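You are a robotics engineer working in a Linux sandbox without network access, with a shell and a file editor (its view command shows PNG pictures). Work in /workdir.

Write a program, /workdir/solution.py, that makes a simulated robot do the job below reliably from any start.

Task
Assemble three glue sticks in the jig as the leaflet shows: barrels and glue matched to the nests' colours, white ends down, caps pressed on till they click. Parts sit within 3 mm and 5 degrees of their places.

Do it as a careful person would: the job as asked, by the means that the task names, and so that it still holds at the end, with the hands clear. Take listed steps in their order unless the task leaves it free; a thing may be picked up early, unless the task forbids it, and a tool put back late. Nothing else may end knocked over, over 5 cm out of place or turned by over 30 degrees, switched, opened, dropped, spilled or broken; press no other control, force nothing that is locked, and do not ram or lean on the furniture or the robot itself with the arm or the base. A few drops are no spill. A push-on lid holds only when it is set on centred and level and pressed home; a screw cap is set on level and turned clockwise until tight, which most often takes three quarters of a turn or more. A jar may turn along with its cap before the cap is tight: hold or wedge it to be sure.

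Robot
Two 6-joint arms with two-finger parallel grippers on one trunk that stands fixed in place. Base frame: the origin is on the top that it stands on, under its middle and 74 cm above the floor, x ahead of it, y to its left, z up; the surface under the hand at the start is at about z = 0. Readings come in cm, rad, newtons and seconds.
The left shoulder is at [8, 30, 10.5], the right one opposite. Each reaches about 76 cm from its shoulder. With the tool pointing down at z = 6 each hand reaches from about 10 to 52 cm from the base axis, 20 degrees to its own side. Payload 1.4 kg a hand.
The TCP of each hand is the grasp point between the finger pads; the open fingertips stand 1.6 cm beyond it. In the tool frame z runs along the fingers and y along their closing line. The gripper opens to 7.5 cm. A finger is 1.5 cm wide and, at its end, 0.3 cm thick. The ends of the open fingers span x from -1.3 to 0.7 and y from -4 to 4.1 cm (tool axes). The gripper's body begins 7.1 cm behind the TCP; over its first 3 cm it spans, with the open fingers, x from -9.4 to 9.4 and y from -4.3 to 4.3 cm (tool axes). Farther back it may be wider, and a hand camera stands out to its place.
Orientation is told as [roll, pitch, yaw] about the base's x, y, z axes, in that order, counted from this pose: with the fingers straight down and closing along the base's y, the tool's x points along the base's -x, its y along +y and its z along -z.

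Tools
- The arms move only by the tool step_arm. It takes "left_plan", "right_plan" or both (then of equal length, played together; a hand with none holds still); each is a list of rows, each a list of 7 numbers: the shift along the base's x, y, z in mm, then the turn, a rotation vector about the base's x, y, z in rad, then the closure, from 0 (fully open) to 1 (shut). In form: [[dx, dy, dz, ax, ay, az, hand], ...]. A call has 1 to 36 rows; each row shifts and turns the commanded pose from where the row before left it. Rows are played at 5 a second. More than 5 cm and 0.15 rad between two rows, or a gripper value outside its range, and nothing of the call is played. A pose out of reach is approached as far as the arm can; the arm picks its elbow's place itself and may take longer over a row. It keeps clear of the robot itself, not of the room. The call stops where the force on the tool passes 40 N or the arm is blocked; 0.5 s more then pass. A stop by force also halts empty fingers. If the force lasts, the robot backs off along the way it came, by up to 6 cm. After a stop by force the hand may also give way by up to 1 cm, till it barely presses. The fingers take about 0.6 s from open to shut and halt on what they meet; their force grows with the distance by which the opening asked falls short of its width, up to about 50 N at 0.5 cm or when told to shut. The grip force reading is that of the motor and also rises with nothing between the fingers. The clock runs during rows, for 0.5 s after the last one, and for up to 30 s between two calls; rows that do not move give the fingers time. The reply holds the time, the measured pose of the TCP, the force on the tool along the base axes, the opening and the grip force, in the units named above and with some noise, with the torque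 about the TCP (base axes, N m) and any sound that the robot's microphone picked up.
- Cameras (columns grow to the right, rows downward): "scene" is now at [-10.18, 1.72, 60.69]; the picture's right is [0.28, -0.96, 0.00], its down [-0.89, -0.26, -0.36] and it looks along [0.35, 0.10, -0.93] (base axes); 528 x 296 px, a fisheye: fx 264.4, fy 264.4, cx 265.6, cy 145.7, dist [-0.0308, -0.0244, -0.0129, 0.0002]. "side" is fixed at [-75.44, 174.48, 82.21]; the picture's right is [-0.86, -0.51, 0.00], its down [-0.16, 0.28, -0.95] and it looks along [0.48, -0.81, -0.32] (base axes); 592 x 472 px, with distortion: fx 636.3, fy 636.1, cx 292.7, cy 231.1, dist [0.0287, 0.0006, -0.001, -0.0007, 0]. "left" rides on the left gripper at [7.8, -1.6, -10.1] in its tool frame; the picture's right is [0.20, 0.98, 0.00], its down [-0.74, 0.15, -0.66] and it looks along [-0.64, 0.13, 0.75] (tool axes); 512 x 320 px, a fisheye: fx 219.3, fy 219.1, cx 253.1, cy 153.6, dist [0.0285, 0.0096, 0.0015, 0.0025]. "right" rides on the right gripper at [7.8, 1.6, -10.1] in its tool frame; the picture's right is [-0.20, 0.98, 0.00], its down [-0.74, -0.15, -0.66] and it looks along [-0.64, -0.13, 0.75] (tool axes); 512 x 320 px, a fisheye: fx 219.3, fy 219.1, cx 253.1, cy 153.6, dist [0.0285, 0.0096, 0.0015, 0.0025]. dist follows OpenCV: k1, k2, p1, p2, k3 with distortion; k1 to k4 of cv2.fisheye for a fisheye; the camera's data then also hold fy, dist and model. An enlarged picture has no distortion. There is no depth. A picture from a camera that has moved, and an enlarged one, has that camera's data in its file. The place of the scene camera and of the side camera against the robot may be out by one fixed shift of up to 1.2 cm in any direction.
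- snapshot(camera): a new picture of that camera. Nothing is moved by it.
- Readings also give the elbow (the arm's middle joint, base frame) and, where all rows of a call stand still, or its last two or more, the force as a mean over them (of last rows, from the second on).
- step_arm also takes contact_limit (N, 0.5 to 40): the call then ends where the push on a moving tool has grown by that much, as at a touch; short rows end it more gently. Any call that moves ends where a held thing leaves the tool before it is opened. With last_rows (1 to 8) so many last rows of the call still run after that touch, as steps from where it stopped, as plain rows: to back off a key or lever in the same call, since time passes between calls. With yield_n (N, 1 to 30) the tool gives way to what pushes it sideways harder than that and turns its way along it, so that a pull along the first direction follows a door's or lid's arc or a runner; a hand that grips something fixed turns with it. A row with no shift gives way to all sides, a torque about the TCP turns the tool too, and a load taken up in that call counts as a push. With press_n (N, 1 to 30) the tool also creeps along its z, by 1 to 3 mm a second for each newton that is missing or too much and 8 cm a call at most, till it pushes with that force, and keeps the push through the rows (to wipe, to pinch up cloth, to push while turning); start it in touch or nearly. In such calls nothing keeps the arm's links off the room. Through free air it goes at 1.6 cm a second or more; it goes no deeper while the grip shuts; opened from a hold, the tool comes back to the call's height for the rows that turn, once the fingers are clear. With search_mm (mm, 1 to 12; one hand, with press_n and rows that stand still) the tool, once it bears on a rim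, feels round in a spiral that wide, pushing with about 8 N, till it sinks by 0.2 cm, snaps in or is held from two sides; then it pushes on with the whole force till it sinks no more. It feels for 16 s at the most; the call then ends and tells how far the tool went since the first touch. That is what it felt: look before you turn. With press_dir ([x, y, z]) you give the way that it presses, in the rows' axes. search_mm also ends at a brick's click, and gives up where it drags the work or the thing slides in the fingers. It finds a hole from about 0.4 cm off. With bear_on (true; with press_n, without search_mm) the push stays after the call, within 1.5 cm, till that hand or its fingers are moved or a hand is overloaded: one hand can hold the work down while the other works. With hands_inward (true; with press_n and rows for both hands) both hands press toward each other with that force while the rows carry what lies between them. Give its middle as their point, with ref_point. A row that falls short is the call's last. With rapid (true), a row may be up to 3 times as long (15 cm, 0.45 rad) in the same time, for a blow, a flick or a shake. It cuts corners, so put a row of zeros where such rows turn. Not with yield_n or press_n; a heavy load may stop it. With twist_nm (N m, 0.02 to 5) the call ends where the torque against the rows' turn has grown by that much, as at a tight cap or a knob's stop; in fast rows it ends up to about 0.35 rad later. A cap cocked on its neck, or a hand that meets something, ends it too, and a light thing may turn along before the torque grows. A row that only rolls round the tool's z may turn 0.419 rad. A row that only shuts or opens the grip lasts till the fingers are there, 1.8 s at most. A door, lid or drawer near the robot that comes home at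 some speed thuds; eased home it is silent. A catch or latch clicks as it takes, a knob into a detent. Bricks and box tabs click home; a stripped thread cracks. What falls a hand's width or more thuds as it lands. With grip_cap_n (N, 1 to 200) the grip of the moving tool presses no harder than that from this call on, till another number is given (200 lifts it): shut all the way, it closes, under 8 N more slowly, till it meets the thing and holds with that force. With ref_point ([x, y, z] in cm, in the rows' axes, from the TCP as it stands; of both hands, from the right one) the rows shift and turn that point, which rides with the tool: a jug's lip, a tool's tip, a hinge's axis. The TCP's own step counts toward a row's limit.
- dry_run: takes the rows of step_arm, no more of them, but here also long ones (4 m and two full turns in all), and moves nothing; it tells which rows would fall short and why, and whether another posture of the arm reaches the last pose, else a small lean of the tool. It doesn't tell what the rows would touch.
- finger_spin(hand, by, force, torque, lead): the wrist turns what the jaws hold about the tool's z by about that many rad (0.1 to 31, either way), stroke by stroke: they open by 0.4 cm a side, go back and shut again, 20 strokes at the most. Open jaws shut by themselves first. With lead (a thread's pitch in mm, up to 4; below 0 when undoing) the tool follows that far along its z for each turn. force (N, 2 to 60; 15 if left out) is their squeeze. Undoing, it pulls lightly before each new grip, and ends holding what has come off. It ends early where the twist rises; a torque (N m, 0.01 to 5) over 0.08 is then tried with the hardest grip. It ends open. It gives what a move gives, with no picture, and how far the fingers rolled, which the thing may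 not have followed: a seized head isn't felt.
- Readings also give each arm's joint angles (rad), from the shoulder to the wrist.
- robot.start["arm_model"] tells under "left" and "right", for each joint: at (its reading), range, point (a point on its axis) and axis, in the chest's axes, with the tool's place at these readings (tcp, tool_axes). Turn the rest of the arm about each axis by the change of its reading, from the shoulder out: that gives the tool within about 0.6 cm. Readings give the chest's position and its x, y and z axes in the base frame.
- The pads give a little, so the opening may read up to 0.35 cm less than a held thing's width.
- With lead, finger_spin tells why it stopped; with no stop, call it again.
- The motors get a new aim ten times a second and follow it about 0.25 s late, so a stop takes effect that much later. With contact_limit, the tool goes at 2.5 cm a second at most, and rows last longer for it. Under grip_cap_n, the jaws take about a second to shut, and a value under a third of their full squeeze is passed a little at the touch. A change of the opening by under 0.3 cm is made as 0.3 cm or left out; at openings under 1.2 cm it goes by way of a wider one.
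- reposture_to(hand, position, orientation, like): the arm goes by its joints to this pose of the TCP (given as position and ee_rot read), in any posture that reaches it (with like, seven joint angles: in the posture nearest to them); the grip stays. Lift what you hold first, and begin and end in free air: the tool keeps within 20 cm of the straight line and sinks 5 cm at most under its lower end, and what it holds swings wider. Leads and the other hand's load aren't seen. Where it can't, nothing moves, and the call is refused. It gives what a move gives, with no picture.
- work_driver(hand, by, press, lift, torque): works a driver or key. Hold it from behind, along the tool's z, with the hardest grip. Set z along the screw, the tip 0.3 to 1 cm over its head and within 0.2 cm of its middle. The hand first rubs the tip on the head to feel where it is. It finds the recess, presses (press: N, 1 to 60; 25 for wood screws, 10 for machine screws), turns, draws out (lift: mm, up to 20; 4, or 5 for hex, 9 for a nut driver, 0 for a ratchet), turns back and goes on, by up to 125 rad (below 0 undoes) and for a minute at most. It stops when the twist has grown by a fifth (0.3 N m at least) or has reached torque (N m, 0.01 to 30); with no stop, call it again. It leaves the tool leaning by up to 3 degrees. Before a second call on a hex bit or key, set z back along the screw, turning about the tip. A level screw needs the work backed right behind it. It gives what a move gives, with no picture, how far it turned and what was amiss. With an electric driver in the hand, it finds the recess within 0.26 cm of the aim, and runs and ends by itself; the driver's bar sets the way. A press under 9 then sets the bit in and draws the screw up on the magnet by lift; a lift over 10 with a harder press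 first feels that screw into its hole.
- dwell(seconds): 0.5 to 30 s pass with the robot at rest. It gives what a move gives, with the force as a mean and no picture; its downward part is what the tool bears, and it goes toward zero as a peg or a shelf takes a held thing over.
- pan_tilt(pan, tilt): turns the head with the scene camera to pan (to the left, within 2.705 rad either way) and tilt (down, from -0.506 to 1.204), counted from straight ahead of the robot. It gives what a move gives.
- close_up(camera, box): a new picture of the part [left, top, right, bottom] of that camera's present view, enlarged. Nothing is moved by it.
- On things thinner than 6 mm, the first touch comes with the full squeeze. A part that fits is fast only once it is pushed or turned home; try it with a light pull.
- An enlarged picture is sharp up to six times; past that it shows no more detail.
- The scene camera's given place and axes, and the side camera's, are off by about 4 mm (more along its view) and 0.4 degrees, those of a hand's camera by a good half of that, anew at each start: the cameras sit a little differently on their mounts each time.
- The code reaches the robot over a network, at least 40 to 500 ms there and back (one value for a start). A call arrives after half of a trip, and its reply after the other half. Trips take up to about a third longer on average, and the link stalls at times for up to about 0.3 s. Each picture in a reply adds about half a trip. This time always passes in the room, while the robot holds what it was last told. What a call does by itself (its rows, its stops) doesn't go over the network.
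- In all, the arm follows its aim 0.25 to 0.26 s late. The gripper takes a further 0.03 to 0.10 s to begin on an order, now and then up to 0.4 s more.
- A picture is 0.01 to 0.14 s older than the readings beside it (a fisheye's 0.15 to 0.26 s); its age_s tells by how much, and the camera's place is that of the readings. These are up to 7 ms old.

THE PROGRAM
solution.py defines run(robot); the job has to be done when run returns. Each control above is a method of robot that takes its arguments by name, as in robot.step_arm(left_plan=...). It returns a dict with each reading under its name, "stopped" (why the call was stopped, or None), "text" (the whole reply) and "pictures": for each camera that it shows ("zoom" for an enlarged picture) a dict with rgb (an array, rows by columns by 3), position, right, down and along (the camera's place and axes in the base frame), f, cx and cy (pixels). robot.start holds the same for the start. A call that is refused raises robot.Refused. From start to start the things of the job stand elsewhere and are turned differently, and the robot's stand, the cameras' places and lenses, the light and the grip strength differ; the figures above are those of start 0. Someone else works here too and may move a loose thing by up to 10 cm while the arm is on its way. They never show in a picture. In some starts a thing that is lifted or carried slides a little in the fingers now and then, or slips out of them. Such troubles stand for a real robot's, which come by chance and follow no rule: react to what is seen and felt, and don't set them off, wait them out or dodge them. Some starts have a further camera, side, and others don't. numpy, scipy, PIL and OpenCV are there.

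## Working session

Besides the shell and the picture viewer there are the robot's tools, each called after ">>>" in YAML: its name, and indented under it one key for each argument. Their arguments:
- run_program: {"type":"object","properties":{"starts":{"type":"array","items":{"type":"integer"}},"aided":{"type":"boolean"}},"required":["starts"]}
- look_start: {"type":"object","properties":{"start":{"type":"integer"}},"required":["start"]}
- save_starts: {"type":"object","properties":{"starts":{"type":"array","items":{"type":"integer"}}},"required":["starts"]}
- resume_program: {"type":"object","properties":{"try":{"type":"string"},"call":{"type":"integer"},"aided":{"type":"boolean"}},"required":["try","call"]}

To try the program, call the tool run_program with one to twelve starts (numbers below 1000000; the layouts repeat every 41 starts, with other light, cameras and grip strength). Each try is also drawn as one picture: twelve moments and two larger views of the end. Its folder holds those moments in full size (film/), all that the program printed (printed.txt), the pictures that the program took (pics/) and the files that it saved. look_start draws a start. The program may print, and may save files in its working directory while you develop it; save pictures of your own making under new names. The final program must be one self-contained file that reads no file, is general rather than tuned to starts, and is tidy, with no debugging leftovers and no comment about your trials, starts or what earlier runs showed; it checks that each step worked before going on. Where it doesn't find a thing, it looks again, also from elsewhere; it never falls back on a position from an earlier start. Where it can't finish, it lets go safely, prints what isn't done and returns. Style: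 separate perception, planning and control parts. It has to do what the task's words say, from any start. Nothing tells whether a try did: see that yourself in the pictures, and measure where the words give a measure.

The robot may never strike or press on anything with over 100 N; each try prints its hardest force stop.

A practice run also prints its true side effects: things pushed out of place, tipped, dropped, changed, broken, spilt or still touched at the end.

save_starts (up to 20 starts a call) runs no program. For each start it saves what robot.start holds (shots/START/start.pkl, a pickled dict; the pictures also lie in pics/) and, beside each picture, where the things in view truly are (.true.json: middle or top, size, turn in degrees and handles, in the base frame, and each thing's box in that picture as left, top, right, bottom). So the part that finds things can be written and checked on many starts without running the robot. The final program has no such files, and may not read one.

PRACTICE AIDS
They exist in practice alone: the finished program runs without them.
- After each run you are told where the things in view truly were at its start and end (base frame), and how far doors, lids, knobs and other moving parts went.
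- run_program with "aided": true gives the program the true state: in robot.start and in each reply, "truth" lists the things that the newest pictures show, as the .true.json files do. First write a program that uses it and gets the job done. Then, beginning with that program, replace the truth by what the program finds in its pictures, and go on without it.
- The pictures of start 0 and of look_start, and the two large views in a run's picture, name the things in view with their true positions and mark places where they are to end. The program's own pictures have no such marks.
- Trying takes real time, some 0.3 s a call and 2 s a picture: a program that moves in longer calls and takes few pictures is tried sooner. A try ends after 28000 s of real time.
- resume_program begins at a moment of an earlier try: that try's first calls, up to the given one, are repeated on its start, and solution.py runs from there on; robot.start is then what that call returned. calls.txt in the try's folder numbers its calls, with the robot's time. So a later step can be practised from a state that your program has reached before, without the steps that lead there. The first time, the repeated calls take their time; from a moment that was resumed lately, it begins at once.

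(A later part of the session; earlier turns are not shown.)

```bash
cd /workdir/dev; cat p2_see.py
```

```text
# ======================================================================================
# Perception
# ======================================================================================

HUES = {"yellow": 48, "purple": 279, "blue": 210}
TONES = (*HUES, "label", "pale", "dark", "bench", "any")
TONE = {name: index for index, name in enumerate(TONES)}


def ramp(value, zero, one):
    return np.clip((value - zero) / (one - zero), 0, 1)


def camera_pose(picture):
    axes = nearest_rotation([picture["right"], picture["down"], picture["along"]])
    return make_pose(picture["position"], axes.T)


class Lens:
    """The projection of a fisheye camera or of an enlarged, undistorted picture."""

    def __init__(self, picture):
        self.focal = np.array([picture["f"], picture.get("fy", picture["f"])])
        self.centre = np.array([picture["cx"], picture["cy"]])
        self.bend = picture["dist"] if picture.get("model") == "fisheye" else None
        self.size = np.array(np.shape(picture["rgb"])[1::-1])

    def project(self, local):
        if self.bend is None:
            return self.centre + self.focal * local[..., :2] / np.maximum(local[..., 2:], 1e-2)
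        radial = norm(local[..., :2]) + 1e-9
        angle = np.arctan2(radial, local[..., 2])
        bent = angle * np.polyval([*self.bend[::-1], 1], np.minimum(angle, 1.4) ** 2)
        return self.centre + self.focal * local[..., :2] * (bent / radial)[..., None]

    def covers(self, pixels, border=3):
        return ((pixels >= border) & (pixels <= self.size - 1 - border)).all(-1)


class View:
    """A picture, the best known pose of its camera, and each pixel's likeness to each tone."""

    def __init__(self, picture, pose, gains):
        self.lens, self.pose, self.eye = Lens(picture), pose, origin(pose)
        self.image = cv2.GaussianBlur(np.asarray(picture["rgb"], np.float32), (0, 0), 0.8)
        balanced = self.image * np.float32(gains) / 255
        hue, saturation, value = cv2.split(cv2.cvtColor(balanced, cv2.COLOR_RGB2HSV))

        def near(centre, width):
            return ramp(np.abs((hue - centre + 180) % 360 - 180), width + 10, width)

        vivid = ramp(saturation, 0.13, 0.24) * ramp(value * saturation, 0.015, 0.04)
        colours = [near(centre, 22) * vivid for centre in HUES.values()]
        bench = near(140, 38) * ramp(saturation, 0.08, 0.18)
        level = np.median(value[bench > 0.5]) if (bench > 0.5).mean() > 0.03 else 0.62
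        red, green = balanced[..., 0] / level, balanced[..., 1] / level
        dark = ramp(green, 0.6, 0.42) * ramp(np.abs(green - red + 0.02), 0.11, 0.065)
        pale = ramp(saturation, 0.26, 0.16) * ramp(value / level, 0.5, 0.75) * (1 - bench)
        self.tones = np.stack([*colours, np.max(colours, 0), pale, dark, bench, np.ones_like(hue)])

    def project(self, points):
        return self.lens.project((points - self.eye) @ self.pose[:3, :3])

    def tone_at(self, pixels, tones):
        column, row = np.moveaxis(np.clip(np.rint(pixels), 0, self.lens.size - 1).astype(int), -1, 0)
        return self.tones[tones, row, column]

    def colour_at(self, pixels):
        """Interpolated colours at pixels (n, m, 2)."""
        return cv2.remap(self.image, pixels.astype(np.float32), None, cv2.INTER_LINEAR,
                         borderMode=cv2.BORDER_REPLICATE)

    def shows(self, points, blinds):
        shown = self.lens.covers(self.project(points))
        for solid in blinds:
            shown &= ~solid.hides(self.eye, points, 0.08)
        return shown


@dataclass
class Edges:
    """Points on a model's edges, with the direction to the side on which their tone lies."""
    points: np.ndarray
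    tangents: np.ndarray
    inward: np.ndarray
    tones: np.ndarray
    facing: np.ndarray

    @classmethod
    def joined(cls, pieces):
        shapes = (3,), (3,), (3,), (), ()
        return cls(*(np.concatenate([np.broadcast_to(piece[i], (len(piece[0]),) + shape) for piece in pieces])
                     for i, shape in enumerate(shapes)))


@dataclass(frozen=True)
class Shape:
    """A round part. Its frame has the origin in the end that goes down and z along its axis."""
    length: float
    radius: float
    bed: float      # mean height of what it may lie on
    walls: tuple    # (from, to, radius, tone)
    rings: tuple    # (height, radius, tone, side of the tone along z or 0 on an end face, end that shows all of it)


KINDS = ("barrel", "core", "cap")    # in the order of assembly
BARREL_WALLS = (0.3, 1.3, 1.675, "pale"), (1.7, 8.5, 1.675, "own"), (9.0, 10.2, 1.51, "own")
BARREL_RINGS = ((0.0, 1.48, "pale", 1, -1), (1.41, 1.65, "own", 1, 0), (8.4, 1.69, "any", -1, 0),
                (8.8, 1.65, "any", -1, 0))
SHAPES = {
    "barrel": Shape(10.4, 1.65, 0.6, BARREL_WALLS,
                    (*BARREL_RINGS, (10.4, 1.51, "own", -1, 1), (10.4, 1.33, "any", 0, 1))),
    "filled barrel": Shape(11.0, 1.65, 0.6, (*BARREL_WALLS, (10.65, 10.8, 1.2, "own")),
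                           (*BARREL_RINGS, (10.4, 1.51, "any", -1, 0), (10.4, 1.33, "any", -1, 0),
                            (11.0, 1.08, "own", -1, 1))),
    "core": Shape(8.8, 1.25, 0.25, ((0.3, 1.1, 1.24, "pale"), (1.4, 8.5, 1.2, "own")),
                  ((0.18, 1.22, "pale", 1, -1), (1.22, 1.22, "own", 1, 0), (8.8, 1.08, "own", -1, 1))),
    "cap": Shape(2.9, 1.8, 0.25, ((0.1, 2.7, 1.78, "dark"),),
                 ((0.0, 1.78, "dark", 1, -1), (2.9, 1.7, "dark", -1, 1))),
}


def sight_axes(poses, eye):
    """Directions from a round thing's axis towards the eye and across; the eye's distance and height."""
    sight = eye - origin(poses)
    height = np.sum(sight * axis_of(poses), -1)
    radial = sight - height[..., None] * axis_of(poses)
    return unit(radial), np.cross(axis_of(poses), unit(radial)), norm(radial), height


def silhouette(pose, eye, low, high, radius, tone):
    """The two straight outlines of a cylinder."""
    toward, across, distance, _ = sight_axes(pose, eye)
    centres = carry(pose, np.outer(np.linspace(low, high, int((high - low) / 0.2) + 2), UP))
    rim = np.arccos(min(radius / distance, 1))
    for side in (-1, 1):
        out = np.cos(rim) * toward + side * np.sin(rim) * across
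        yield centres + radius * out, axis_of(pose), -out, tone, distance > 2 * radius


class RoundModel:
    """How a barrel, a core or a cap looks."""

    def __init__(self, kind, colour):
        self.shape = SHAPES[kind]
        self.tone = {**TONE, "own": TONE[colour or "dark"]}

    def probes(self, poses, eye):
        """Points that should (weight > 0) or should not (weight < 0) show a tone."""
        shape, own = self.shape, self.tone["own"]
        toward, across, distance, height = sight_axes(poses, eye)
        rows = []
        for low, high, radius, tone in shape.walls:
            for level in np.linspace(low + 0.1, high - 0.1, int(high - low + 2)):
                for angle in (-1.0, -0.45, 0.45, 1.0):
                    rows.append((level, radius * np.cos(angle), radius * np.sin(angle), self.tone[tone], 1, 0))
                rows += [(level, 0.15, side * (radius + 0.35), own, -1.5, 0) for side in (-1, 1)]
                if self.tone[tone] != own:
                    rows += [(level, 0.9 * radius, side * 0.4 * radius, own, -1, 0) for side in (-1, 1)]
        for level, end, (*_, radius, tone) in ((0, -1, shape.walls[0]), (shape.length, 1, shape.walls[-1])):
            for x, y, _ in heading(np.linspace(-1.2, 1.2, 7)):
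                rows.append((level + 0.2 * end, (radius + 0.3) * x, (radius + 0.3) * y, own, -1.5, end))
                rows.append((level - 0.3 * end, (radius - 0.2) * x, (radius - 0.2) * y, self.tone[tone], 1, end))
        level, depth, side, tones, weights, end = np.array(rows).T
        face_shows = end * (height[..., None] - level) > 0.6 * distance[..., None] * (weights > 0)
        depth = np.where(face_shows, -depth, depth)
        points = (origin(poses)[..., None, :] + level[:, None] * axis_of(poses)[..., None, :]
                  + depth[..., None] * toward[..., None, :] + side[:, None] * across[..., None, :])
        return points, tones.astype(int), weights

    def edges(self, pose, eye):
        foot, axis = origin(pose), axis_of(pose)
        toward, across, distance, height = sight_axes(pose, eye)
        pieces = []
        for low, high, radius, tone in self.shape.walls:
            pieces += silhouette(pose, eye, low, high, radius, self.tone[tone])
        angles = (np.arange(48) + 0.5) * np.pi / 24
        out = np.outer(np.cos(angles), toward) + np.outer(np.sin(angles), across)
        for level, radius, tone, side, end in self.shape.rings:
            near = (distance * np.cos(angles) > radius + 0.12 * distance) & (side != 0)
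            open_end = end * (height - level) > 0.05 * distance
            inward = np.where(near[:, None], side * axis, -out)
            tones = np.where(open_end & (near | (tone == "dark")), TONE["any"], self.tone[tone])
            pieces.append((foot + level * axis + radius * out, np.cross(axis, out), inward, tones, near | open_end))
        return Edges.joined(pieces)


class JigModel:
    """The jig: three nests in a row along y on a plate, each with a colour label on its -x side."""
    NESTS = (7.5, 0.0, -7.5)
    FLOOR, RIM, RADIUS = 1.2, 4.0, 2.4
    PLATE_X, PLATE_Y = (-4.5, 3.4), (-11.96, 11.96)
    LABEL_X, LABEL_Y = (-4.1, -2.7), 2.0
    WALLS = [Solid.rod(nest * EY, nest * EY + 4.0 * UP, 2.4) for nest in NESTS]

    def __init__(self, colours=("label",) * 3):
        self.colours = colours

    @classmethod
    def label_points(cls, nest):
        return np.array([(x, nest + y, cls.FLOOR) for x in (-3.8, -3.4, -3.0) for y in (-1.6, -0.8, 0, 0.8, 1.6)])

    @classmethod
    def plate_points(cls):
        return np.array([(x, y, cls.FLOOR) for x in (-3.9, -3.0, 2.6) for y in (-11.0, -4.7, -2.8, 2.8, 4.7, 11.0)])

    def probes(self, poses, eye):
        labels = [(self.label_points(nest), colour, 1) for nest, colour in zip(self.NESTS, self.colours)]
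        around = [(x, nest + y, self.FLOOR) for nest in self.NESTS
                  for x, y in [*itertools.product((-4.6, -2.3), (-1.7, 1.7)), (-4.6, 0), (-3.4, -2.6), (-3.4, 2.6)]]
        bench = [(x, y, 0) for x in (-5.8, 6.5) for y in np.linspace(-11, 11, 6)]
        groups = (*labels, (around, "label", -1.5), (self.plate_points(), "bench", -1), (bench, "bench", 1))
        return grouped_probes(poses, groups)

    def edges(self, pose, eye):
        pieces = []
        out = heading(np.arange(40) * np.pi / 20)
        viewpoint = carry(inverse(pose), [eye])[0]
        for nest in self.NESTS:
            pieces += silhouette(make_pose(nest * EY), viewpoint, self.FLOOR + 0.3, self.RIM - 0.2, self.RADIUS, TONE["any"])
            for radius, level in ((self.RADIUS, self.RIM), (1.91, self.RIM), (1.706, self.RIM - 0.22)):
                points = np.array([0, nest, level]) + radius * out
                sight = unit(viewpoint - points)
                facing = (sight[:, 2] > 0.1) & ((level == self.RIM) | (sight[:, 2] > np.sum(sight * out, 1) + 0.05))
                pieces.append((points, np.cross(UP, out), -out, TONE["any"], facing))
            pieces += self._outline(self.LABEL_X, (nest - self.LABEL_Y, nest + self.LABEL_Y), 0.3, "label")
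        pieces += self._outline(self.PLATE_X, self.PLATE_Y, 0.8, "any")
        edges, rotation = Edges.joined(pieces), pose[:3, :3]
        points = carry(pose, edges.points)
        for nest, wall in zip(self.NESTS, self.WALLS):
            own = (edges.points[:, 2] > self.FLOOR) & (np.abs(edges.points[:, 1] - nest) < self.RADIUS + 0.1)
            edges.facing &= own | ~wall.hides(viewpoint, edges.points, 0.15)
        return Edges(points, edges.tangents @ rotation.T, edges.inward @ rotation.T, edges.tones, edges.facing)

    def _outline(self, xs, ys, step, tone):
        corners = np.array([(xs[i], ys[j], self.FLOOR) for i, j in ((0, 0), (1, 0), (1, 1), (0, 1))])
        for start, end in zip(corners, np.roll(corners, -1, 0)):
            points = np.linspace(start, end, int(norm(end - start) / step) + 2)[1:-1]
            yield points, unit(end - start), np.cross(UP, unit(end - start)), TONE[tone], True


class LeafletModel:
    """The leaflet on its stand: origin in the middle of its lower edge, x towards the back."""
    HALF_WIDTH, HEIGHT, LEAN, DEPTH = 21.1, 26.3, 0.53, 19.3

    def probes(self, poses, eye):
        along, heights = np.linspace(-20.3, 20.3, 15), (2, 6, 10, 14, 18, 22)
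        sheet = [(self.LEAN * z, y, z) for z in (0.6, 1.2) for y in along]
        sheet += [(self.LEAN * z, y, z) for z in heights for y in along[[0, -1]]]
        beside = [(self.LEAN * z, y, z) for z in heights for y in (-22, 22)]
        front = [(x, y, 0) for x in (-0.9, -2.0) for y in along]
        groups = (sheet, "pale", 1), (beside, "pale", -1), (front, "pale", -0.5), (front, "bench", 0.5)
        return grouped_probes(poses, groups)

    def solid(self, pose):
        side = (0, 0), (self.LEAN * self.HEIGHT, self.HEIGHT), (self.LEAN * self.HEIGHT + 2, self.HEIGHT), (self.DEPTH, 0)
        return Solid(carry(pose, [(x, y, z) for x, z in side for y in (-self.HALF_WIDTH, self.HALF_WIDTH)]))


def grouped_probes(poses, groups):
    points = np.vstack([group[0] for group in groups])
    tones = np.concatenate([[TONE[tone]] * len(members) for members, tone, _ in groups])
    weights = np.concatenate([[weight] * len(members) for members, _, weight in groups])
    return carry(poses, points), tones, weights


class Guess:
    """An expected pose with its uncertainty: shifts and turns about a pivot, one sigma each."""

    def __init__(self, pose, shifts, turns, pivot=None):
        self.pose, self.pivot = pose, origin(pose) if pivot is None else pivot
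        self.spread = np.array([[*shift, 0, 0, 0] for shift in shifts] + [[0, 0, 0, *axis] for axis in turns])

    def at(self, sigmas):
        return motion(sigmas @ self.spread, self.pivot) @ self.pose


@dataclass
class Sighting:
    pose: np.ndarray
    likeness: float          # agreement of the tones, at most 1
    support: float           # share of the visible edge points that the picture confirms
    count: int               # number of confirmed edge points
    surprise: float          # squared distance from the guess, in its sigmas
    covariance: np.ndarray   # of the twist about the eye, from the picture alone

    @property
    def sure(self):
        return self.support > 0.5 and self.count >= 30 and (self.likeness > 0.4 or self.support > 0.75)

    @property
    def merit(self):
        return self.support + 0.5 * self.likeness


def likeness(view, model, poses, blinds=()):
    """How well the picture's tones agree with the model at each pose; hidden probes count little."""
    points, tones, weights = model.probes(poses, view.eye)
    shown = view.shows(points, blinds)
    agreement = (view.tone_at(view.project(points), tones) * shown) @ weights
    positive = np.maximum(weights, 0)
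    return agreement / (0.8 * (shown @ positive) + 0.2 * positive.sum())


def blinds_near(view, model, guess, blinds):
    """The bodies that may hide part of the model."""
    steps = 2 * np.eye(len(guess.spread))
    points = model.probes(guess.at(np.vstack([steps, -steps])), view.eye)[0]
    return [solid for solid in blinds if solid.hides(view.eye, points, 0.3).any()]


def search(view, model, guess, blinds, seed=0, rounds=10, samples=160):
    """Cross-entropy search for the pose whose tones agree best; returns it in sigmas of the guess."""
    random, size = np.random.default_rng(seed), len(guess.spread)
    mean, covariance = np.zeros(size), 1.7 * np.eye(size)
    for _ in range(rounds):
        tries = np.vstack([mean, random.multivariate_normal(mean, covariance, samples)])
        scores = likeness(view, model, guess.at(tries), blinds) - 0.008 * (tries ** 2).sum(1)
        best = tries[np.argsort(-scores)[:samples // 10]]
        mean, covariance = best.mean(0), 0.7 * np.cov(best.T) + 0.25 * covariance
    return mean


def find_edges(view, edges, reach):
    """For each model edge point the nearest fitting edge of the picture, along its normal."""
    pixels = view.project(edges.points)
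    tangents = unit(view.project(edges.points + 0.01 * edges.tangents) - pixels)
    normals = tangents[:, ::-1] * [1, -1]
    inward = view.project(edges.points + 0.01 * edges.inward) - pixels
    normals *= np.where(np.sum(normals * inward, 1) > 0, -1, 1)[:, None]
    steps = np.arange(-reach - 3, reach + 3.1, 0.5)
    lines = pixels[:, None] + steps[:, None] * normals[:, None]
    profile = sum(view.colour_at(lines + side * tangents[:, None]) for side in (-1.5, 0, 1.5)) / 3
    slope = 2 * norm(gaussian_filter1d(profile, 1.5, axis=1, order=1))
    inside, outside = (view.tone_at(lines + side * normals[:, None], edges.tones[:, None]) for side in (-3, 3))
    fitting = np.where(edges.tones[:, None] == TONE["any"], 1, 0.05 + inside * (1 - 0.75 * outside))
    peak = (slope >= np.roll(slope, 1, 1)) & (slope > np.roll(slope, -1, 1)) & (np.abs(steps) <= reach)
    merit = peak * (slope > 2.0) * np.sqrt(slope) * fitting * np.exp(-(steps / reach) ** 2)
    rows, best = np.arange(len(pixels)), np.clip(merit.argmax(1), 1, len(steps) - 2)
    before, at, after = (slope[rows, best + k] for k in (-1, 0, 1))
    offset = steps[best] + 0.5 * np.clip(0.5 * (before - after) / (before - 2 * at + after - 1e-6), -0.5, 0.5)
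    found = (merit[rows, best] > 0) & (fitting[rows, best] > 0.12)
    return offset, normals, found


def fit_edges(view, model, guess, blinds, sigmas):
    """Moves the model from a rough pose onto the picture's edges."""
    pixels_per_cm = view.lens.focal[0] / norm(origin(guess.pose) - view.eye)
    for reach in np.maximum(np.array([0.5, 0.4, 0.3, 0.2, 0.13, 0.09, 0.06, 0.06]) * pixels_per_cm, 2.5):
        edges = model.edges(guess.at(sigmas), view.eye)
        visible = edges.facing & view.shows(edges.points, blinds)
        offset, normals, found = find_edges(view, edges, reach)
        found &= visible

        def shift_by(steps, points=edges.points, normals=normals):
            return np.sum((view.project(carry(steps, points)) - view.project(points)) * normals, -1).T / 1e-3

        nudges = guess.at(sigmas + 1e-3 * np.eye(len(sigmas))) @ inverse(guess.at(sigmas))
        jacobian, step = shift_by(nudges), np.zeros(len(sigmas))
        for _ in range(6):
            residual = offset - jacobian @ step
            weights = found / (1 + (residual / (reach / 4)) ** 2) / max(1.5, reach / 2) ** 2
            step = np.linalg.solve(jacobian.T * weights @ jacobian + np.eye(len(sigmas)),
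                                   jacobian.T @ (weights * offset) - sigmas)
        sigmas = sigmas + step
    confirmed = found & (np.abs(residual) < max(1.2, 0.03 * pixels_per_cm))
    jacobian = shift_by(motion(1e-3 * np.eye(6), view.eye))
    covariance = np.linalg.inv(jacobian.T * (weights * confirmed) @ jacobian + 1e-2 * np.eye(6))
    pose = guess.at(sigmas)
    return Sighting(pose, float(likeness(view, model, pose, blinds)), confirmed.sum() / max(visible.sum(), 1),
                    int(confirmed.sum()), float(sigmas @ sigmas), covariance)


def locate(view, model, guess, blinds=(), effort=5):
    """Fits the model's edges from the guess and, until the fit is good, from up to `effort` other starts."""
    blinds = blinds_near(view, model, guess, blinds)
    along = np.linalg.lstsq(guess.spread.T, [*axis_of(guess.pose), 0, 0, 0], rcond=None)[0]
    along *= min(0.45, 1.5 / (norm(along) + 1e-9))
    best = fit_edges(view, model, guess, blinds, 0 * along)
    for seed, sign in enumerate((0, 1, -1, 0, 0)[:effort]):
        if best.support < 0.85 or not best.sure:
            start = sign * along if sign else search(view, model, guess, blinds, seed)
            fit = fit_edges(view, model, guess, blinds, start)
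            best = max(best, fit, key=lambda fit: fit.merit - 0.01 * fit.surprise)
    return best
```

```bash
cd /workdir/dev; cat p2b_survey.py
```

```text
@dataclass
class Part:
    kind: str
    colour: str    # None for a cap
    pose: np.ndarray

    def __str__(self):
        return f"{self.colour} {self.kind}" if self.colour else self.kind

    @property
    def shape(self):
        return SHAPES[self.kind]

    @property
    def model(self):
        return RoundModel(self.kind, self.colour)

    @property
    def centre(self):
        return origin(self.pose) + self.shape.length / 2 * axis_of(self.pose)

    @property
    def upright(self):
        return abs(axis_of(self.pose)[2]) > 0.95

    @property
    def solid(self):
        return Solid.rod(*carry(self.pose, [(0, 0, 0), (0, 0, self.shape.length)]), 1.02 * self.shape.radius)

    def moved_to(self, pose):
        return Part(self.kind, self.colour, pose)

    def guess(self, across, height, tilt, yaw=0.0):
        """The part near where it is, with these sigmas; a lying part may also be turned by `yaw`."""
        turns = tilt * self.pose[:3, :2].T if self.upright else [tilt * self.pose[:3, 1], (tilt + yaw) * UP]
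        return Guess(self.pose, np.diag([across, across, height]), turns, self.centre)


def grid(*ranges):
    return np.stack(np.meshgrid(*(np.arange(*r) for r in ranges), indexing="ij"), -1).reshape(-1, len(ranges))


def level_poses(places):
    """Poses on the bench from rows of x, y and yaw."""
    return make_pose(places * [1, 1, 0], turn(places * UP))


def level_frame(point, direction):
    """The pose on the bench under a point, with x along a direction."""
    return level_poses(np.array([*point[:2], np.arctan2(direction[1], direction[0])]))


def rate_poses(view, model, poses, blinds):
    """Likeness of many poses; only the best of them are checked for what hides them."""
    scores = np.concatenate([likeness(view, model, chunk) for chunk in np.array_split(poses, len(poses) // 2000 + 1)])
    best = np.argsort(-scores)[:600]
    scores = likeness(view, model, poses[best], blinds)
    order = np.argsort(-scores)
    return poses[best][order], scores[order]


def find_fixture(view, model, places, blinds):
    """The best level pose of a large thing, from a grid of places, and its likeness."""
    poses, _ = rate_poses(view, model, level_poses(places), blinds)
    guess = Guess(poses[0], [EX, EY], [0.05 * UP])
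    pose = guess.at(search(view, model, guess, blinds))
    return pose, float(likeness(view, model, pose, blinds))


def white_gains(view, jig):
    """Colour gains that make the jig's plate grey."""
    colours = view.colour_at(view.project(carry(jig, JigModel.plate_points()))[None])[0]
    colours = colours[(colours.max(1) < 240) & (colours.min(1) > 30)]
    if len(colours) < 4:
        return np.ones(3)
    return np.clip(1 / np.median(colours / colours.mean(1, keepdims=True), 0), 0.8, 1.25)


def read_labels(view, jig):
    """The colour of each nest's label."""
    pixels = [view.project(carry(jig, JigModel.label_points(nest))) for nest in JigModel.NESTS]
    return max(itertools.permutations(HUES),
               key=lambda order: sum(view.tone_at(at, TONE[colour]).sum() for at, colour in zip(pixels, order)))


def resting_poses(view, kind, colour, spots, blinds):
    """Standing and lying poses at those spots of the bench where the part's tone shows."""
    shape, poses = SHAPES[kind], []
    ends, yaws = ([UP], np.arange(12) * np.pi / 12) if kind == "cap" else ([UP, -UP], np.arange(24) * np.pi / 12)
    for axes, height in ((np.array(ends), 0.3 + shape.length / 2), (heading(yaws), shape.bed + shape.radius)):
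        centres = np.c_[spots, np.full(len(spots), height)]
        offsets = 0.6 * shape.radius * view.pose[:3, :2].T
        tone = np.mean([view.tone_at(view.project(centres + sign * offset), TONE[colour or "dark"])
                        for offset in offsets for sign in (-1, 1)], 0)
        centres = centres[tone > 0.45]
        centres = centres[view.shows(centres, blinds)]
        poses.append(axial_pose(centres[:, None] - shape.length / 2 * axes, axes).reshape(-1, 4, 4))
    return poses


def likely_parts(view, kind, colour, spots, blinds, count):
    """The likeliest few standing and lying parts of a kind, at different places, the best first."""
    rated = []
    for poses in filter(len, resting_poses(view, kind, colour, spots, blinds)):
        parts = []
        for pose, score in zip(*rate_poses(view, RoundModel(kind, colour), poses, blinds)):
            part = Part(kind, colour, pose)
            if score < 0.25 or len(parts) == count:
                break
            if all(norm(part.centre - other.centre) > 2.5 for _, other in parts):
                parts.append((score, part))
        rated += parts
    return [part for _, part in sorted(rated, key=lambda pair: -pair[0])]


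class Survey:
    """One look at the bench with the head camera, and the close-ups that it takes."""
    CLEAR, ENOUGH = 1.12, 0.95    # merits of a sighting

    def __init__(self, camera, bench, robot_solids):
        self.camera, self.bench, self.robot_solids = camera, bench, robot_solids
        self.whole, self.close_ups = camera.whole(), []

    def blinds(self, *without):
        return self.robot_solids + self.bench.solids(*without)

    def close_up(self, point):
        for view in self.close_ups:
            if view.lens.covers(view.project(point), 0.17 * view.lens.size[0]):
                return view
        self.close_ups.append(self.camera.close_up(self.whole.pose, [point], 13))
        return self.close_ups[-1]

    def contradicts(self, part):
        """Whether the place of a part is in view, but the part is not there."""
        points, _, weights = part.model.probes(part.pose, self.whole.eye)
        if self.whole.shows(points[weights > 0], self.blinds(part)).mean() < 0.4:
            return False
        nearby = make_pose(grid((-0.3, 0.4, 0.3), (-0.3, 0.4, 0.3), (0, 1))) @ part.pose
        return likeness(self.whole, part.model, nearby, self.blinds(part)).max() < 0.3

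    def find(self, kind, colour):
        """The best sighting of such a part among what is not explained yet, as (merit, part)."""
        best, searched, blinds = (0, None), [], self.blinds()
        for rough in likely_parts(self.whole, kind, colour, self.bench.spots(0.8), blinds, 4):
            view = self.close_up(rough.centre)
            if view in searched:
                continue
            searched.append(view)
            for part in likely_parts(view, kind, colour, self.bench.spots(0.5), blinds, 2):
                height = 0.2 if part.upright else 0.8 * part.shape.bed
                seen = locate(view, part.model, part.guess(0.4, height, 0.012, 0.12), blinds, 1)
                part = part.moved_to(seen.pose)
                merit = seen.merit - 0.15 * (part.upright == (kind == "barrel"))
                if seen.sure and seen.likeness > 0.4 and merit > best[0] and self.bench.has_room_for(part):
                    best = merit, part
            if best[0] > self.CLEAR:
                break
        return best

    def update(self):
        """Strikes off the parts that are gone and looks for those that are missing, the clearest first."""
        bench = self.bench
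        bench.loose = [part for part in bench.loose if not self.contradicts(part)]
        while bench.missing():
            doubtful, before = [], len(bench.loose)
            for kind, colour in bench.missing():
                merit, part = self.find(kind, colour)
                if merit > self.CLEAR:
                    bench.add(part)
                elif merit > self.ENOUGH:
                    doubtful.append((merit, part))
            if len(bench.loose) == before:
                if not doubtful:
                    return
                bench.add(max(doubtful, key=lambda option: option[0])[1])


class Bench:
    """What is known of the things on the bench."""
    SEATS = {"barrel": JigModel.FLOOR, "core": 3.4, "cap": 10.05}    # heights of the parts' lower ends when home
    POLE = Solid.rod(np.zeros(3), np.array([-12.0, 0, 62]), 4.5)   # carries the head
    POLE_FOOT = Solid.rod(np.zeros(3), np.array([-5.0, 0, 26]), 5.5)

    def __init__(self, jig, colours):
        self.jig, self.jig_model, self.leaflet = jig, JigModel(colours), None
        self.nests = {colour: carry(jig, [nest * EY])[0] for colour, nest in zip(colours, JigModel.NESTS)}
        self.nest_solids = [Solid.rod(nest, nest + JigModel.RIM * UP, JigModel.RADIUS) for nest in self.nests.values()]
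        self.plate = Solid.box(jig, JigModel.PLATE_X, (-14.5, 14.5), (0, JigModel.FLOOR))
        self.loose, self.placed, self.holders = [], {}, {}

    def seated(self, kind, colour):
        """A part as it sits in the finished stick of that colour."""
        return Part(kind, None if kind == "cap" else colour, make_pose(self.nests[colour] + self.SEATS[kind] * UP))

    def stick(self, colour):
        """The parts that are home in a stick."""
        return [self.placed[kind, colour] for kind in KINDS if (kind, colour) in self.placed]

    def loose_for(self, kind, colour):
        return [part for part in self.loose if part.kind == kind and part.colour in (colour, None)]

    def spots(self, step):
        return carry(self.jig, grid((-34, 36, step), (-64, 64, step), (0, 1)))[:, :2]

    def missing(self):
        """Kind and colour of each part that is neither in place nor known to be lying about."""
        wanted = [(kind, None if kind == "cap" else colour) for kind in KINDS for colour in self.nests
                  if (kind, colour) not in self.placed]
        for part in self.loose:
            wanted.remove((part.kind, part.colour))
        return wanted

    def has_room_for(self, part):
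        points = carry(part.pose, np.outer(np.linspace(0.2, 0.8, 4) * part.shape.length, UP))
        return all(solid.distance(points).min() > 0.5 * part.shape.radius for solid in self.solids())

    def add(self, part):
        """Notes a loose part, with the cradle under a raised barrel and the tray around three parts in a row."""
        self.loose.append(part)
        if part.kind == "barrel" and not part.upright and part.centre[2] > 2.15:
            frame = level_frame(origin(part.pose), axis_of(part.pose))
            blocks = [Solid.box(frame, (x - 0.35, x + 0.35), (-2.1, 2.1), (0, 2.2)) for x in (1.6, 7.4)]
            self.holders.setdefault(str(part), blocks)
        row = np.array([other.centre for other in self.loose if other.kind == part.kind and other.upright])
        if len(row) == 3:
            _, spreads, ways = np.linalg.svd((row - row.mean(0)) * [1, 1, 0])
            if 7.5 < spreads[0] < 9.5 and spreads[1] < 0.8:
                frame = level_frame(row.mean(0), ways[0])
                rims = [((-10, 10), side * np.array([3.6, 4])) for side in (-1, 1)]
                rims += [(side * np.array([9.6, 10]), (-4, 4)) for side in (-1, 1)]
                self.holders.setdefault(part.kind, [Solid.box(frame, xs, ys, (0, 1.2)) for xs, ys in rims])

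    def remove(self, part):
        self.loose = [other for other in self.loose if other is not part]

    def seen_in_seat(self, view, kind, colour, blinds, shift=np.zeros(3)):
        """The part as a view shows it in or on its stick, or None; `shift` is the view's known error."""
        part = self.seated(kind, colour)
        guess = part.moved_to(make_pose(shift) @ part.pose).guess(0.15, 0.4, 0.015)
        seen = locate(view, part.model, guess, blinds + self.solids(self.placed.get((kind, colour))))
        return part.moved_to(make_pose(-shift) @ seen.pose) if seen.sure else None

    def fixtures(self):
        leaflet = [] if self.leaflet is None else [LeafletModel().solid(self.leaflet)]
        return [*leaflet, *self.nest_solids]

    def solids(self, *without):
        """Everything that stands up from the bench, but for some parts."""
        parts = [part for part in [*self.loose, *self.placed.values()] if not any(part is other for other in without)]
        return self.fixtures() + [part.solid for part in parts]

    def obstacles(self, *without):
        return [self.POLE, self.plate, *itertools.chain(*self.holders.values()), *self.solids(*without)]

    def free_spots(self, view, blinds):
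        """Places near the jig where the picture shows bare bench all around."""
        spots = carry(self.jig, grid((-16, 13, 4), (-36, 45, 4), (0, 1)))
        around = spots[:, None] + np.vstack([radius * heading(np.arange(12) * np.pi / 6) for radius in (2, 4.5, 7)])
        bare = view.tone_at(view.project(around), TONE["bench"]) * view.shows(around, blinds)
        return spots[bare.mean(1) > 0.9]
```

```bash
cd /workdir/dev; cat p3_plan.py
```

```text
# ======================================================================================
# Planning
# ======================================================================================

FULL_OPENING = 7.5
LIFT = 5.0                # height from which a grasp is approached and to which a hand withdraws
JOINT_MARGIN = 0.1


def signed_angle(axis, start, end):
    """The turn about an axis that takes one vector as near as possible to another."""
    along = np.sum(start * axis, -1) * np.sum(end * axis, -1)
    return np.arctan2(np.cross(start, end) @ axis, np.sum(start * end, -1) - along)


def spun(axis, angles, vectors):
    return (turn(np.multiply.outer(angles, axis)) @ vectors[..., None])[..., 0]


class Chain:
    """Kinematics of an arm with a base joint, three parallel pitch joints, a yaw and a roll joint."""
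    STIFFNESS = np.array([8000, 8000, 8000, 1000, 1000, 1000])    # N cm per rad

    def __init__(self, start, side):
        model, chest = start["arm_model"][side], np.array(start["chest position"])
        self.used = [i for i, (low, high) in enumerate(model["range"]) if high > low]
        self.home, self.limits, self.axes = (np.array(model[key], float)[self.used] for key in ("at", "range", "axis"))
        self.axes = unit(self.axes)
        self.points = np.array(model["point"])[self.used] + chest
        self.home_tool = make_pose(model["tcp"] + chest, nearest_rotation(np.transpose(model["tool_axes"])))
        self.wrist = self.points[4] + self.axes[4] * (self.axes[4] @ (self.points[5] - self.points[4]))

    def links(self, joints):
        """For each joint the motion, from the start posture, of the link that follows it."""
        motions, total = [], np.eye(4)
        for i, (axis, point) in enumerate(zip(self.axes, self.points)):
            rotation = turn(np.multiply.outer(joints[..., i] - self.home[i], axis))
            total = total @ make_pose(point - rotation @ point, rotation)
            motions.append(total)
        return motions

    def tool(self, joints):
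        return self.links(joints)[-1] @ self.home_tool

    def joints_for(self, poses):
        """Closed-form inverse kinematics; a pose beyond reach gives a stretched elbow."""
        base, pitch, _, _, yaw, roll = self.axes
        foot, shoulder, elbow, hinge = self.points[:4]
        move = poses @ inverse(self.home_tool)
        wrist = carry(move, [self.wrist])[..., 0, :] - foot
        d_base = signed_angle(base, self.wrist - foot, wrist)
        pointing, sideways = (spun(base, -d_base, move[..., :3, :3] @ axis) for axis in (roll, yaw))
        d_pitch = signed_angle(pitch, roll, pointing)
        d_yaw = signed_angle(yaw, roll, spun(pitch, -d_pitch, pointing))
        d_roll = signed_angle(roll, yaw, spun(yaw, -d_yaw, spun(pitch, -d_pitch, sideways)))
        span = foot + spun(base, -d_base, wrist) + spun(pitch, d_pitch, hinge - self.wrist) - shoulder
        upper, fore = elbow - shoulder, hinge - elbow
        cosine = (norm(span) ** 2 - upper @ upper - fore @ fore) / (2 * norm(upper) * norm(fore))
        d_elbow = np.arccos(np.clip(cosine, -1, 1)) - signed_angle(pitch, upper, fore)
        d_shoulder = signed_angle(pitch, upper + spun(pitch, d_elbow, fore), span)
        joints = self.home + np.stack([d_base, d_shoulder, d_elbow, d_pitch - d_shoulder - d_elbow, d_yaw, d_roll], -1)
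        middle = self.limits.mean(1)
        return middle + (joints - middle + np.pi) % (2 * np.pi) - np.pi

    def margin(self, joints):
        """Distance from the joint limits and from the stretched elbow."""
        limits = np.minimum(joints - self.limits[:, 0], self.limits[:, 1] - joints).min(-1)
        return np.minimum(limits, joints[..., 2] - 0.3)


class Calibration:
    """Where a hand and its camera truly are, learned from the camera's sightings of the jig."""
    SIGMAS = np.array([0.035] * 6 + [0.012] * 6           # joint offsets and their slopes
                      + [0.7, 0.7, 0.2] + [0.003] * 3     # place of the arm
                      + [0.17] * 3 + [0.005] * 3)         # seat of the camera
    FLOOR = np.diag([0.05] * 3 + [0.002] * 3) ** 2        # what the model does not explain

    def __init__(self, chain):
        self.chain, self.sightings = chain, []
        self.values, self.covariance = np.zeros(len(self.SIGMAS)), np.diag(self.SIGMAS ** 2)

    def _terms(self, values, joints):
        offsets = values[:6] + values[6:12] * (joints - self.chain.home)
        return offsets, motion(values[12:18], self.chain.points[0]), motion(values[18:], np.zeros(3))

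    def correction(self, joints, values=None):
        """The motion from the hand's pose as read to its true pose."""
        offsets, place, _ = self._terms(self.values if values is None else values, joints)
        return place @ self.chain.tool(joints + offsets) @ inverse(self.chain.tool(joints))

    def camera(self, joints, as_read, values=None):
        values = self.values if values is None else values
        return self.correction(joints, values) @ as_read @ self._terms(values, joints)[2]

    def links(self, joints):
        offsets, place, _ = self._terms(self.values, joints)
        return [place @ link for link in self.chain.links(joints + offsets)]

    def joints_for(self, poses):
        """The joint readings at which the hand truly has these poses."""
        joints = self.chain.joints_for(inverse(motion(self.values[12:18], self.chain.points[0])) @ poses)
        return joints - self._terms(self.values, joints - self.values[:6])[0]

    def lead_for(self, joints, point, force):
        """How far each joint's aim has to lead for the soft arm to exert a force at a point."""
        torques = [np.cross(point - carry(link, [at])[0], force) @ link[:3, :3] @ axis
                   for link, at, axis in zip(self.links(joints), self.chain.points, self.chain.axes)]
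        return torques / self.chain.STIFFNESS

    def add(self, joints, as_read, seen, covariance):
        weight = np.linalg.cholesky(np.linalg.inv(covariance + self.FLOOR)).T
        self.sightings.append((joints, as_read, seen, weight))
        joints, as_read, seen, weights = map(np.array, zip(*self.sightings))

        def residuals(sigmas):
            miss = twist_between(self.camera(joints, as_read, sigmas * self.SIGMAS), seen)
            return np.concatenate([(weights @ miss[..., None]).ravel(), sigmas])

        fit = least_squares(residuals, self.values / self.SIGMAS, loss="soft_l1", f_scale=2.5, max_nfev=8)
        self.values = fit.x * self.SIGMAS
        self.covariance = np.linalg.inv(fit.jac.T @ fit.jac) * np.outer(self.SIGMAS, self.SIGMAS)


class Body:
    """An arm's shape: balls for keeping clear of things, solids for what it hides and obstructs."""
    # Balls of one finger as (x, distance from its inner face, z, radius) in the tool frame.
    FINGER = np.array([(0.3, 0.15, 1.3, 0.35), (-0.3, 0.15, 1.1, 0.35), (0.3, 0.4, 0.0, 0.5), (-1.3, 0.4, -0.1, 0.5),
                       (0.1, 0.7, -1.5, 0.8), (-2.2, 0.7, -1.5, 0.8), (-0.2, 1.2, -3.3, 1.3), (-3.6, 1.2, -3.5, 1.3),
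                       (-0.7, 1.9, -5.5, 2.2), (-4.3, 1.9, -5.7, 2.2), (-7.9, 1.9, -6.2, 2.2)])
    HAND = np.array([(x, y, -7.6, 2.0) for x in (-8.2, -4.4, -0.4) for y in (-4.2, 0, 4.2)]
                    + [(-4.4, 0, -10, 3.8), (-4.4, 0, -13.5, 3.8), (-8, 0, -10, 2.5)])
    FINGER_CORNERS = np.array([(0.85, 0, 1.65), (0.85, 0.35, 1.65), (-0.4, 0, 1.65), (-0.4, 0.35, 1.65),
                               (0.9, 0, -6), (0.9, 3.4, -5.5), (0.9, 3.4, -6.5), (-8.5, 0, -6), (-8.5, 3.4, -6)])

    def __init__(self, calibration, camera_in_tool):
        self.calibration, self.camera_in_tool, chain = calibration, camera_in_tool, calibration.chain
        foot, shoulder, elbow, hinge, yaw_point, _ = chain.points
        housing = camera_in_tool[:3, 3] - 1.5 * axis_of(camera_in_tool)
        stalk = np.linspace((0, 0, -12.7), housing, 5)[:-1]
        self.hand = np.vstack([self.HAND, np.c_[stalk, np.full(4, 1.3)], [*housing, 2.2]])
        motor = chain.wrist + 1.65 * (yaw_point - chain.wrist)
        self.limbs = [(1, shoulder, elbow, 5.0), (2, elbow, hinge, 5.5), (3, chain.wrist, motor, 5.0)]
        self.pedestal = Solid.rod(foot * [1, 1, 0], shoulder * UP + foot * [1, 1, 0] + 3 * UP, 6.0)
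        self.mount = Solid.box(make_pose(foot * [1, 1, 0]), (-4.5, 4.5), (-10.5, 10.5), (0, 1.8))

    def fingers(self, tool, opening):
        return [Solid(carry(tool, (self.FINGER_CORNERS + opening / 2 * EY) * [1, side, 1])) for side in (-1, 1)]

    def solids(self, joints, opening):
        links = self.calibration.links(joints)
        tool = links[-1] @ self.calibration.chain.home_tool
        limbs = [Solid.rod(*carry(links[link], [start - 3 * unit(end - start), end + 3 * unit(end - start)]), radius)
                 for link, start, end, radius in self.limbs]
        return [*limbs, Solid.box(tool, (-9.5, 1), (-6.5, 6.5), (-9, -6)), *self.fingers(tool, opening),
                Solid.rod(*carry(tool, [(-4.4, 0, -8), (-4.4, 0, -17)]), 3.3),
                Solid.rod(*carry(tool, self.hand[[-5, -1], :3]), 1.4)]

    def clearance(self, joints, obstacles, opening, load=()):
        """The least distance of the arm from the bench, the obstacles and itself; `load` are held balls."""
        links = self.calibration.links(joints)
        finger = self.FINGER + [0, opening / 2, 0, 0]
        balls = np.vstack([self.hand, finger, finger * [1, -1, 1, 1], np.reshape(load, (-1, 4))])
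        centres, radii = [carry(links[-1] @ self.calibration.chain.home_tool, balls[:, :3])], [balls[:, 3]]
        for link, start, end, radius in self.limbs:
            centres.append(carry(links[link], np.linspace(start, end, int(norm(end - start) / 6) + 2)[link == 1:]))
            radii.append(np.full(centres[-1].shape[-2], radius))
        shoulder, elbow = np.moveaxis(carry(links[1], self.limbs[0][1:3]), -2, 0)[..., None, :]
        outer, outer_radii = np.concatenate([centres[0], centres[3]], -2), np.concatenate([radii[0], radii[3]])
        share = np.clip(np.sum((outer - shoulder) * unit(elbow - shoulder), -1) / norm(elbow - shoulder), 0, 1)
        own = np.minimum(norm(outer - shoulder - share[..., None] * (elbow - shoulder)) - self.limbs[0][3],
                         np.minimum(self.pedestal.distance(outer), self.mount.distance(outer))) - outer_radii
        centres, radii = np.concatenate(centres, -2), np.concatenate(radii)
        gaps = centres[..., 2] - radii
        for solid in obstacles:
            near = ((centres > solid.low - 9) & (centres < solid.high + 9)).all(-1)
            gaps[near] = np.minimum(gaps[near], solid.distance(centres[near]) - np.broadcast_to(radii, near.shape)[near])
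        return np.minimum(gaps.min(-1), own.min(-1))


def tool_rotation(azimuth, tilt):
    """Fingers leaning from straight down towards an azimuth, closing level, camera underneath."""
    return (turn(np.multiply.outer(azimuth, UP)) @ turn(np.multiply.outer(tilt, -EY))) @ np.diag([-1.0, 1.0, -1.0])


def load_balls(shape, in_tool):
    levels = np.linspace(0.6 * shape.radius, shape.length - 0.6 * shape.radius, int(shape.length / 1.5) + 1)
    return np.c_[carry(in_tool, np.outer(levels, UP)), np.full(len(levels), 1.1 * shape.radius)]


def plan_path(body, start, goal, obstacles, opening, load=(), wanted=2.0):
    """Joint waypoints from start to goal on a lazily checked roadmap, or None."""
    chain, random = body.calibration.chain, np.random.default_rng(0)

    def clearance(joints):
        wrist = carry(chain.links(joints)[-1], [chain.wrist])[..., 0, :] - chain.points[0]
        ahead = spun(chain.axes[0], joints[..., 0] - chain.home[0], unit((chain.wrist - chain.points[0]) * [1, 1, 0]))
        return np.minimum(body.clearance(joints, obstacles, opening, load), np.sum(wrist * ahead, -1) - 5)

    ends = np.array([start, goal])
    end_gaps = clearance(ends)

    def free(joints):
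        ways = np.abs(joints[:, None] - ends).max(-1)
        return clearance(joints) >= np.minimum(wanted, (end_gaps - 0.25 + 7 * ways).min(1))

    lifted = [chain.joints_for(raised(chain.tool(ends), height) @ make_pose(rotation=turn(lean * EY)))
              for height in (4, 9, 15) for lean in (0, -0.3, -0.6)]
    along = start + random.uniform(0, 1, (260, 1)) * (goal - start)
    nodes = np.vstack([*lifted, along + random.normal(0, 1, (260, 6)) * random.uniform(0.1, 0.6, (260, 1))])
    nodes = nodes[chain.margin(nodes) > JOINT_MARGIN]
    nodes = np.vstack([ends, nodes[free(nodes)][:70]])
    lengths = norm((nodes[:, None] - nodes) * [1.5, 1.5, 1.2, 0.8, 0.8, 0.5]) + 0.15
    checked = set()
    for _ in range(400):
        previous = dijkstra(lengths, directed=False, indices=1, return_predecessors=True)[1]
        if previous[0] < 0:
            return None
        route = [0]
        while route[-1] != 1:
            route.append(previous[route[-1]])
        for a, b in zip(route, route[1:]):
            if (a, b) not in checked:
                if not free(np.linspace(nodes[a], nodes[b], int(lengths[a, b] / 0.035) + 2)).all():
                    lengths[a, b] = lengths[b, a] = 0
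                    break
                checked.add((a, b))
        else:
            return nodes[route[1:]]
    return None


@dataclass(frozen=True)
class Handling:
    """How a kind of part is gripped and put in."""
    heights: tuple        # grasp points along the axis, the best first
    tilt: float           # best angle between the fingers and the part's axis
    opening: float        # of the fingers around it
    force: float          # of the grip, N
    mouth: float          # height of the rim that it goes into or over
    gaps: tuple           # heights above that rim at which it is lined up
    depth: float          # how far the hand takes it in
    rise: float           # how far the hand comes straight down, and goes up again


HANDLING = {
    "barrel": Handling((5.2, 6.2, 4.4), 0.9, 5.0, 25, JigModel.RIM, (1.6, 0.5), 1.5, 5.0),
    "core": Handling((7.3, 6.3), 0.55, 4.6, 18, JigModel.FLOOR + 10.4, (1.6, 0.5), 3.6, 6.0),
    "cap": Handling((2.3, 1.7), 0.3, 5.4, 32, JigModel.FLOOR + 10.4, (2.4, 0.5), 1.55, 4.5),
}
TILTS = np.radians(np.arange(-115, 116, 5))
SPINS = make_pose(rotation=turn(np.outer(np.radians(np.arange(0, 360, 10)), UP)))


@dataclass
class Transfer:
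    """One way to take a part for putting it somewhere; the poses are the hand's."""
    side: str
    cost: float
    above: np.ndarray
    grasp: np.ndarray


def posture_cost(body, poses, obstacles, opening):
    """Cost of hand poses: small with room to spare, high with hardly any, infinite with none."""
    joints = body.calibration.joints_for(poses)
    margin, cost = body.calibration.chain.margin(joints), np.full(poses.shape[:-2], np.inf)
    usable = margin > 0.03
    if usable.any():
        gap, margin = body.clearance(joints[usable], obstacles, opening), margin[usable]
        tight = (gap < 0.1) | (margin < JOINT_MARGIN)
        cost[usable] = np.where(gap > -0.15, 2 * ramp(gap, 1.6, 0) ** 2 + 2 * ramp(margin, 0.4, 0) ** 2 + 8 * tight, np.inf)
    return cost


def stance_options(body, poses, obstacles, handling, in_jig):
    """Cost of each hand pose at a part, and the pose from which the hand comes down to it."""
    slant = np.abs(poses[..., 2, 1])
    tried = (slant < 0.3) & (in_jig | (angle_between(axis_of(poses), -UP) < 1.25))
    cost, above = np.full(slant.shape, np.inf), poses.copy()
    cost[tried] = posture_cost(body, poses[tried], obstacles, handling.opening)
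    usable = np.isfinite(cost)
    if usable.any():
        rise, leans = (handling.rise, [0.0]) if in_jig else (LIFT, [0.0, -0.17, -0.34])    # a lean eases the wrist
        ways = [[raised(poses[usable], share * rise) @ make_pose(rotation=turn(share * lean * EY)) for share in (0.5, 1)]
                for lean in leans]
        costs = np.array([0.4 * sum(posture_cost(body, stop, obstacles, handling.opening) for stop in way) + abs(lean)
                          for lean, way in zip(leans, ways)])
        cost[usable] += costs.min(0)
        above[usable] = np.array([way[1] for way in ways])[costs.argmin(0), np.arange(usable.sum())]
    outward = unit((origin(poses) - body.calibration.chain.points[0]) * [1, 1, 0])
    return cost + 6 * slant + (1.5 if in_jig else 0.2) * np.sum(poses[..., :3, 1] * outward, -1) ** 2, above


def spins_of(pose):
    """A round part's pose, turned about its axis in steps."""
    return axial_pose(origin(pose), axis_of(pose)) @ SPINS


def grips(kind):
    """Hand poses (height, tilt) in a part's frame; a flat grip is shallow, to spare the fingertips."""
    points = np.array(HANDLING[kind].heights)[:, None, None] * UP - np.outer(np.sin(TILTS) ** 3, EX) * 0.7
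    return make_pose(points, tool_rotation(np.zeros_like(TILTS), TILTS))


class GripTable:
    """For each arm and each grip of a part, the best way for the hand to stand and what it costs."""

    def __init__(self, bodies, part, obstacles, in_jig=False):
        handling, self.sides, rows = HANDLING[part.kind], list(bodies), []
        poses = spins_of(part.pose) @ grips(part.kind)[:, :, None]
        for side, body in bodies.items():
            cost, above = stance_options(body, poses, obstacles[side], handling, in_jig)
            best = (*np.indices(cost.shape[:2]), cost.argmin(-1))
            rows.append((cost[best], poses[best], above[best]))
        self.cost, self.poses, self.above = map(np.array, zip(*rows))
        self.cost += 0.2 * np.arange(len(handling.heights))[:, None] + in_jig * 1.5 * np.abs(TILTS - handling.tilt)

    def transfer_to(self, target):
        """The cheapest transfer from this pose of the part to another."""
        total = self.cost + target.cost
        best = np.unravel_index(total.argmin(), total.shape)
        return Transfer(self.sides[best[0]], total[best], self.above[best], self.poses[best])


def staging_poses(part, spots, bases):
    """Poses in which a part may rest on the bench between two grips, at a few well spread spots."""
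    chosen, shape = [], part.shape
    for spot in sorted(spots, key=lambda spot: min(abs(norm((spot - base)[:2]) - 24) for base in bases)):
        if len(chosen) < 8 and all(norm(spot - other) > 7 for other in chosen):
            chosen.append(spot)
    for spot in chosen:
        yield make_pose(spot)
        for axis in heading(np.arange(8) * np.pi / 4):
            yield axial_pose(spot + shape.radius * UP - shape.length / 2 * axis, axis)


def plan_relay(bodies, part, source, target, spots, obstacles):
    """The best way to set a part down for a new grip: the cost of both legs, the first leg and the pose."""
    bases, options = [body.calibration.chain.points[0] for body in bodies.values()], [(np.inf, None, None)]
    for pose in staging_poses(part, spots, bases):
        stage = GripTable(bodies, part.moved_to(pose), obstacles)
        first = source.transfer_to(stage)
        options.append((first.cost + stage.transfer_to(target).cost, first, pose))
    return min(options, key=lambda option: option[0])


def plan_views(body, jig, obstacles, count=3):
    """Postures, unlike each other, in which the hand camera sees the jig from its long side."""
    places = grid((-20, 1, 4), (-24, 25, 4), (17, 26, 4))
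    rotations = tool_rotation(*grid((-1.2, 1.3, 0.3), (0.15, 1.0, 0.2)).T)
    poses = make_pose(carry(jig, places)[:, None], rotations).reshape(-1, 4, 4)
    sight = carry(inverse(poses @ body.camera_in_tool), [origin(jig)])[:, 0]
    along_jig = np.abs(unit(origin(poses @ body.camera_in_tool) - origin(jig)) @ jig[:3, 1])
    framed = (angle_between(sight, np.array([0, -0.27, 1])) < 0.22) & (norm(sight) < 36) & (along_jig < 0.62)
    joints, along_jig = body.calibration.joints_for(poses[framed]), along_jig[framed]
    usable = (body.calibration.chain.margin(joints) > 0.2) & (body.clearance(joints, obstacles, FULL_OPENING) > 4)
    joints, merit, views = joints[usable], -along_jig[usable], []
    while len(views) < min(count, len(joints)):
        views.append(joints[merit.argmax()])
        merit = norm(joints[:, None] - views).min(1) - 0.7 * along_jig[usable]
    return views
```

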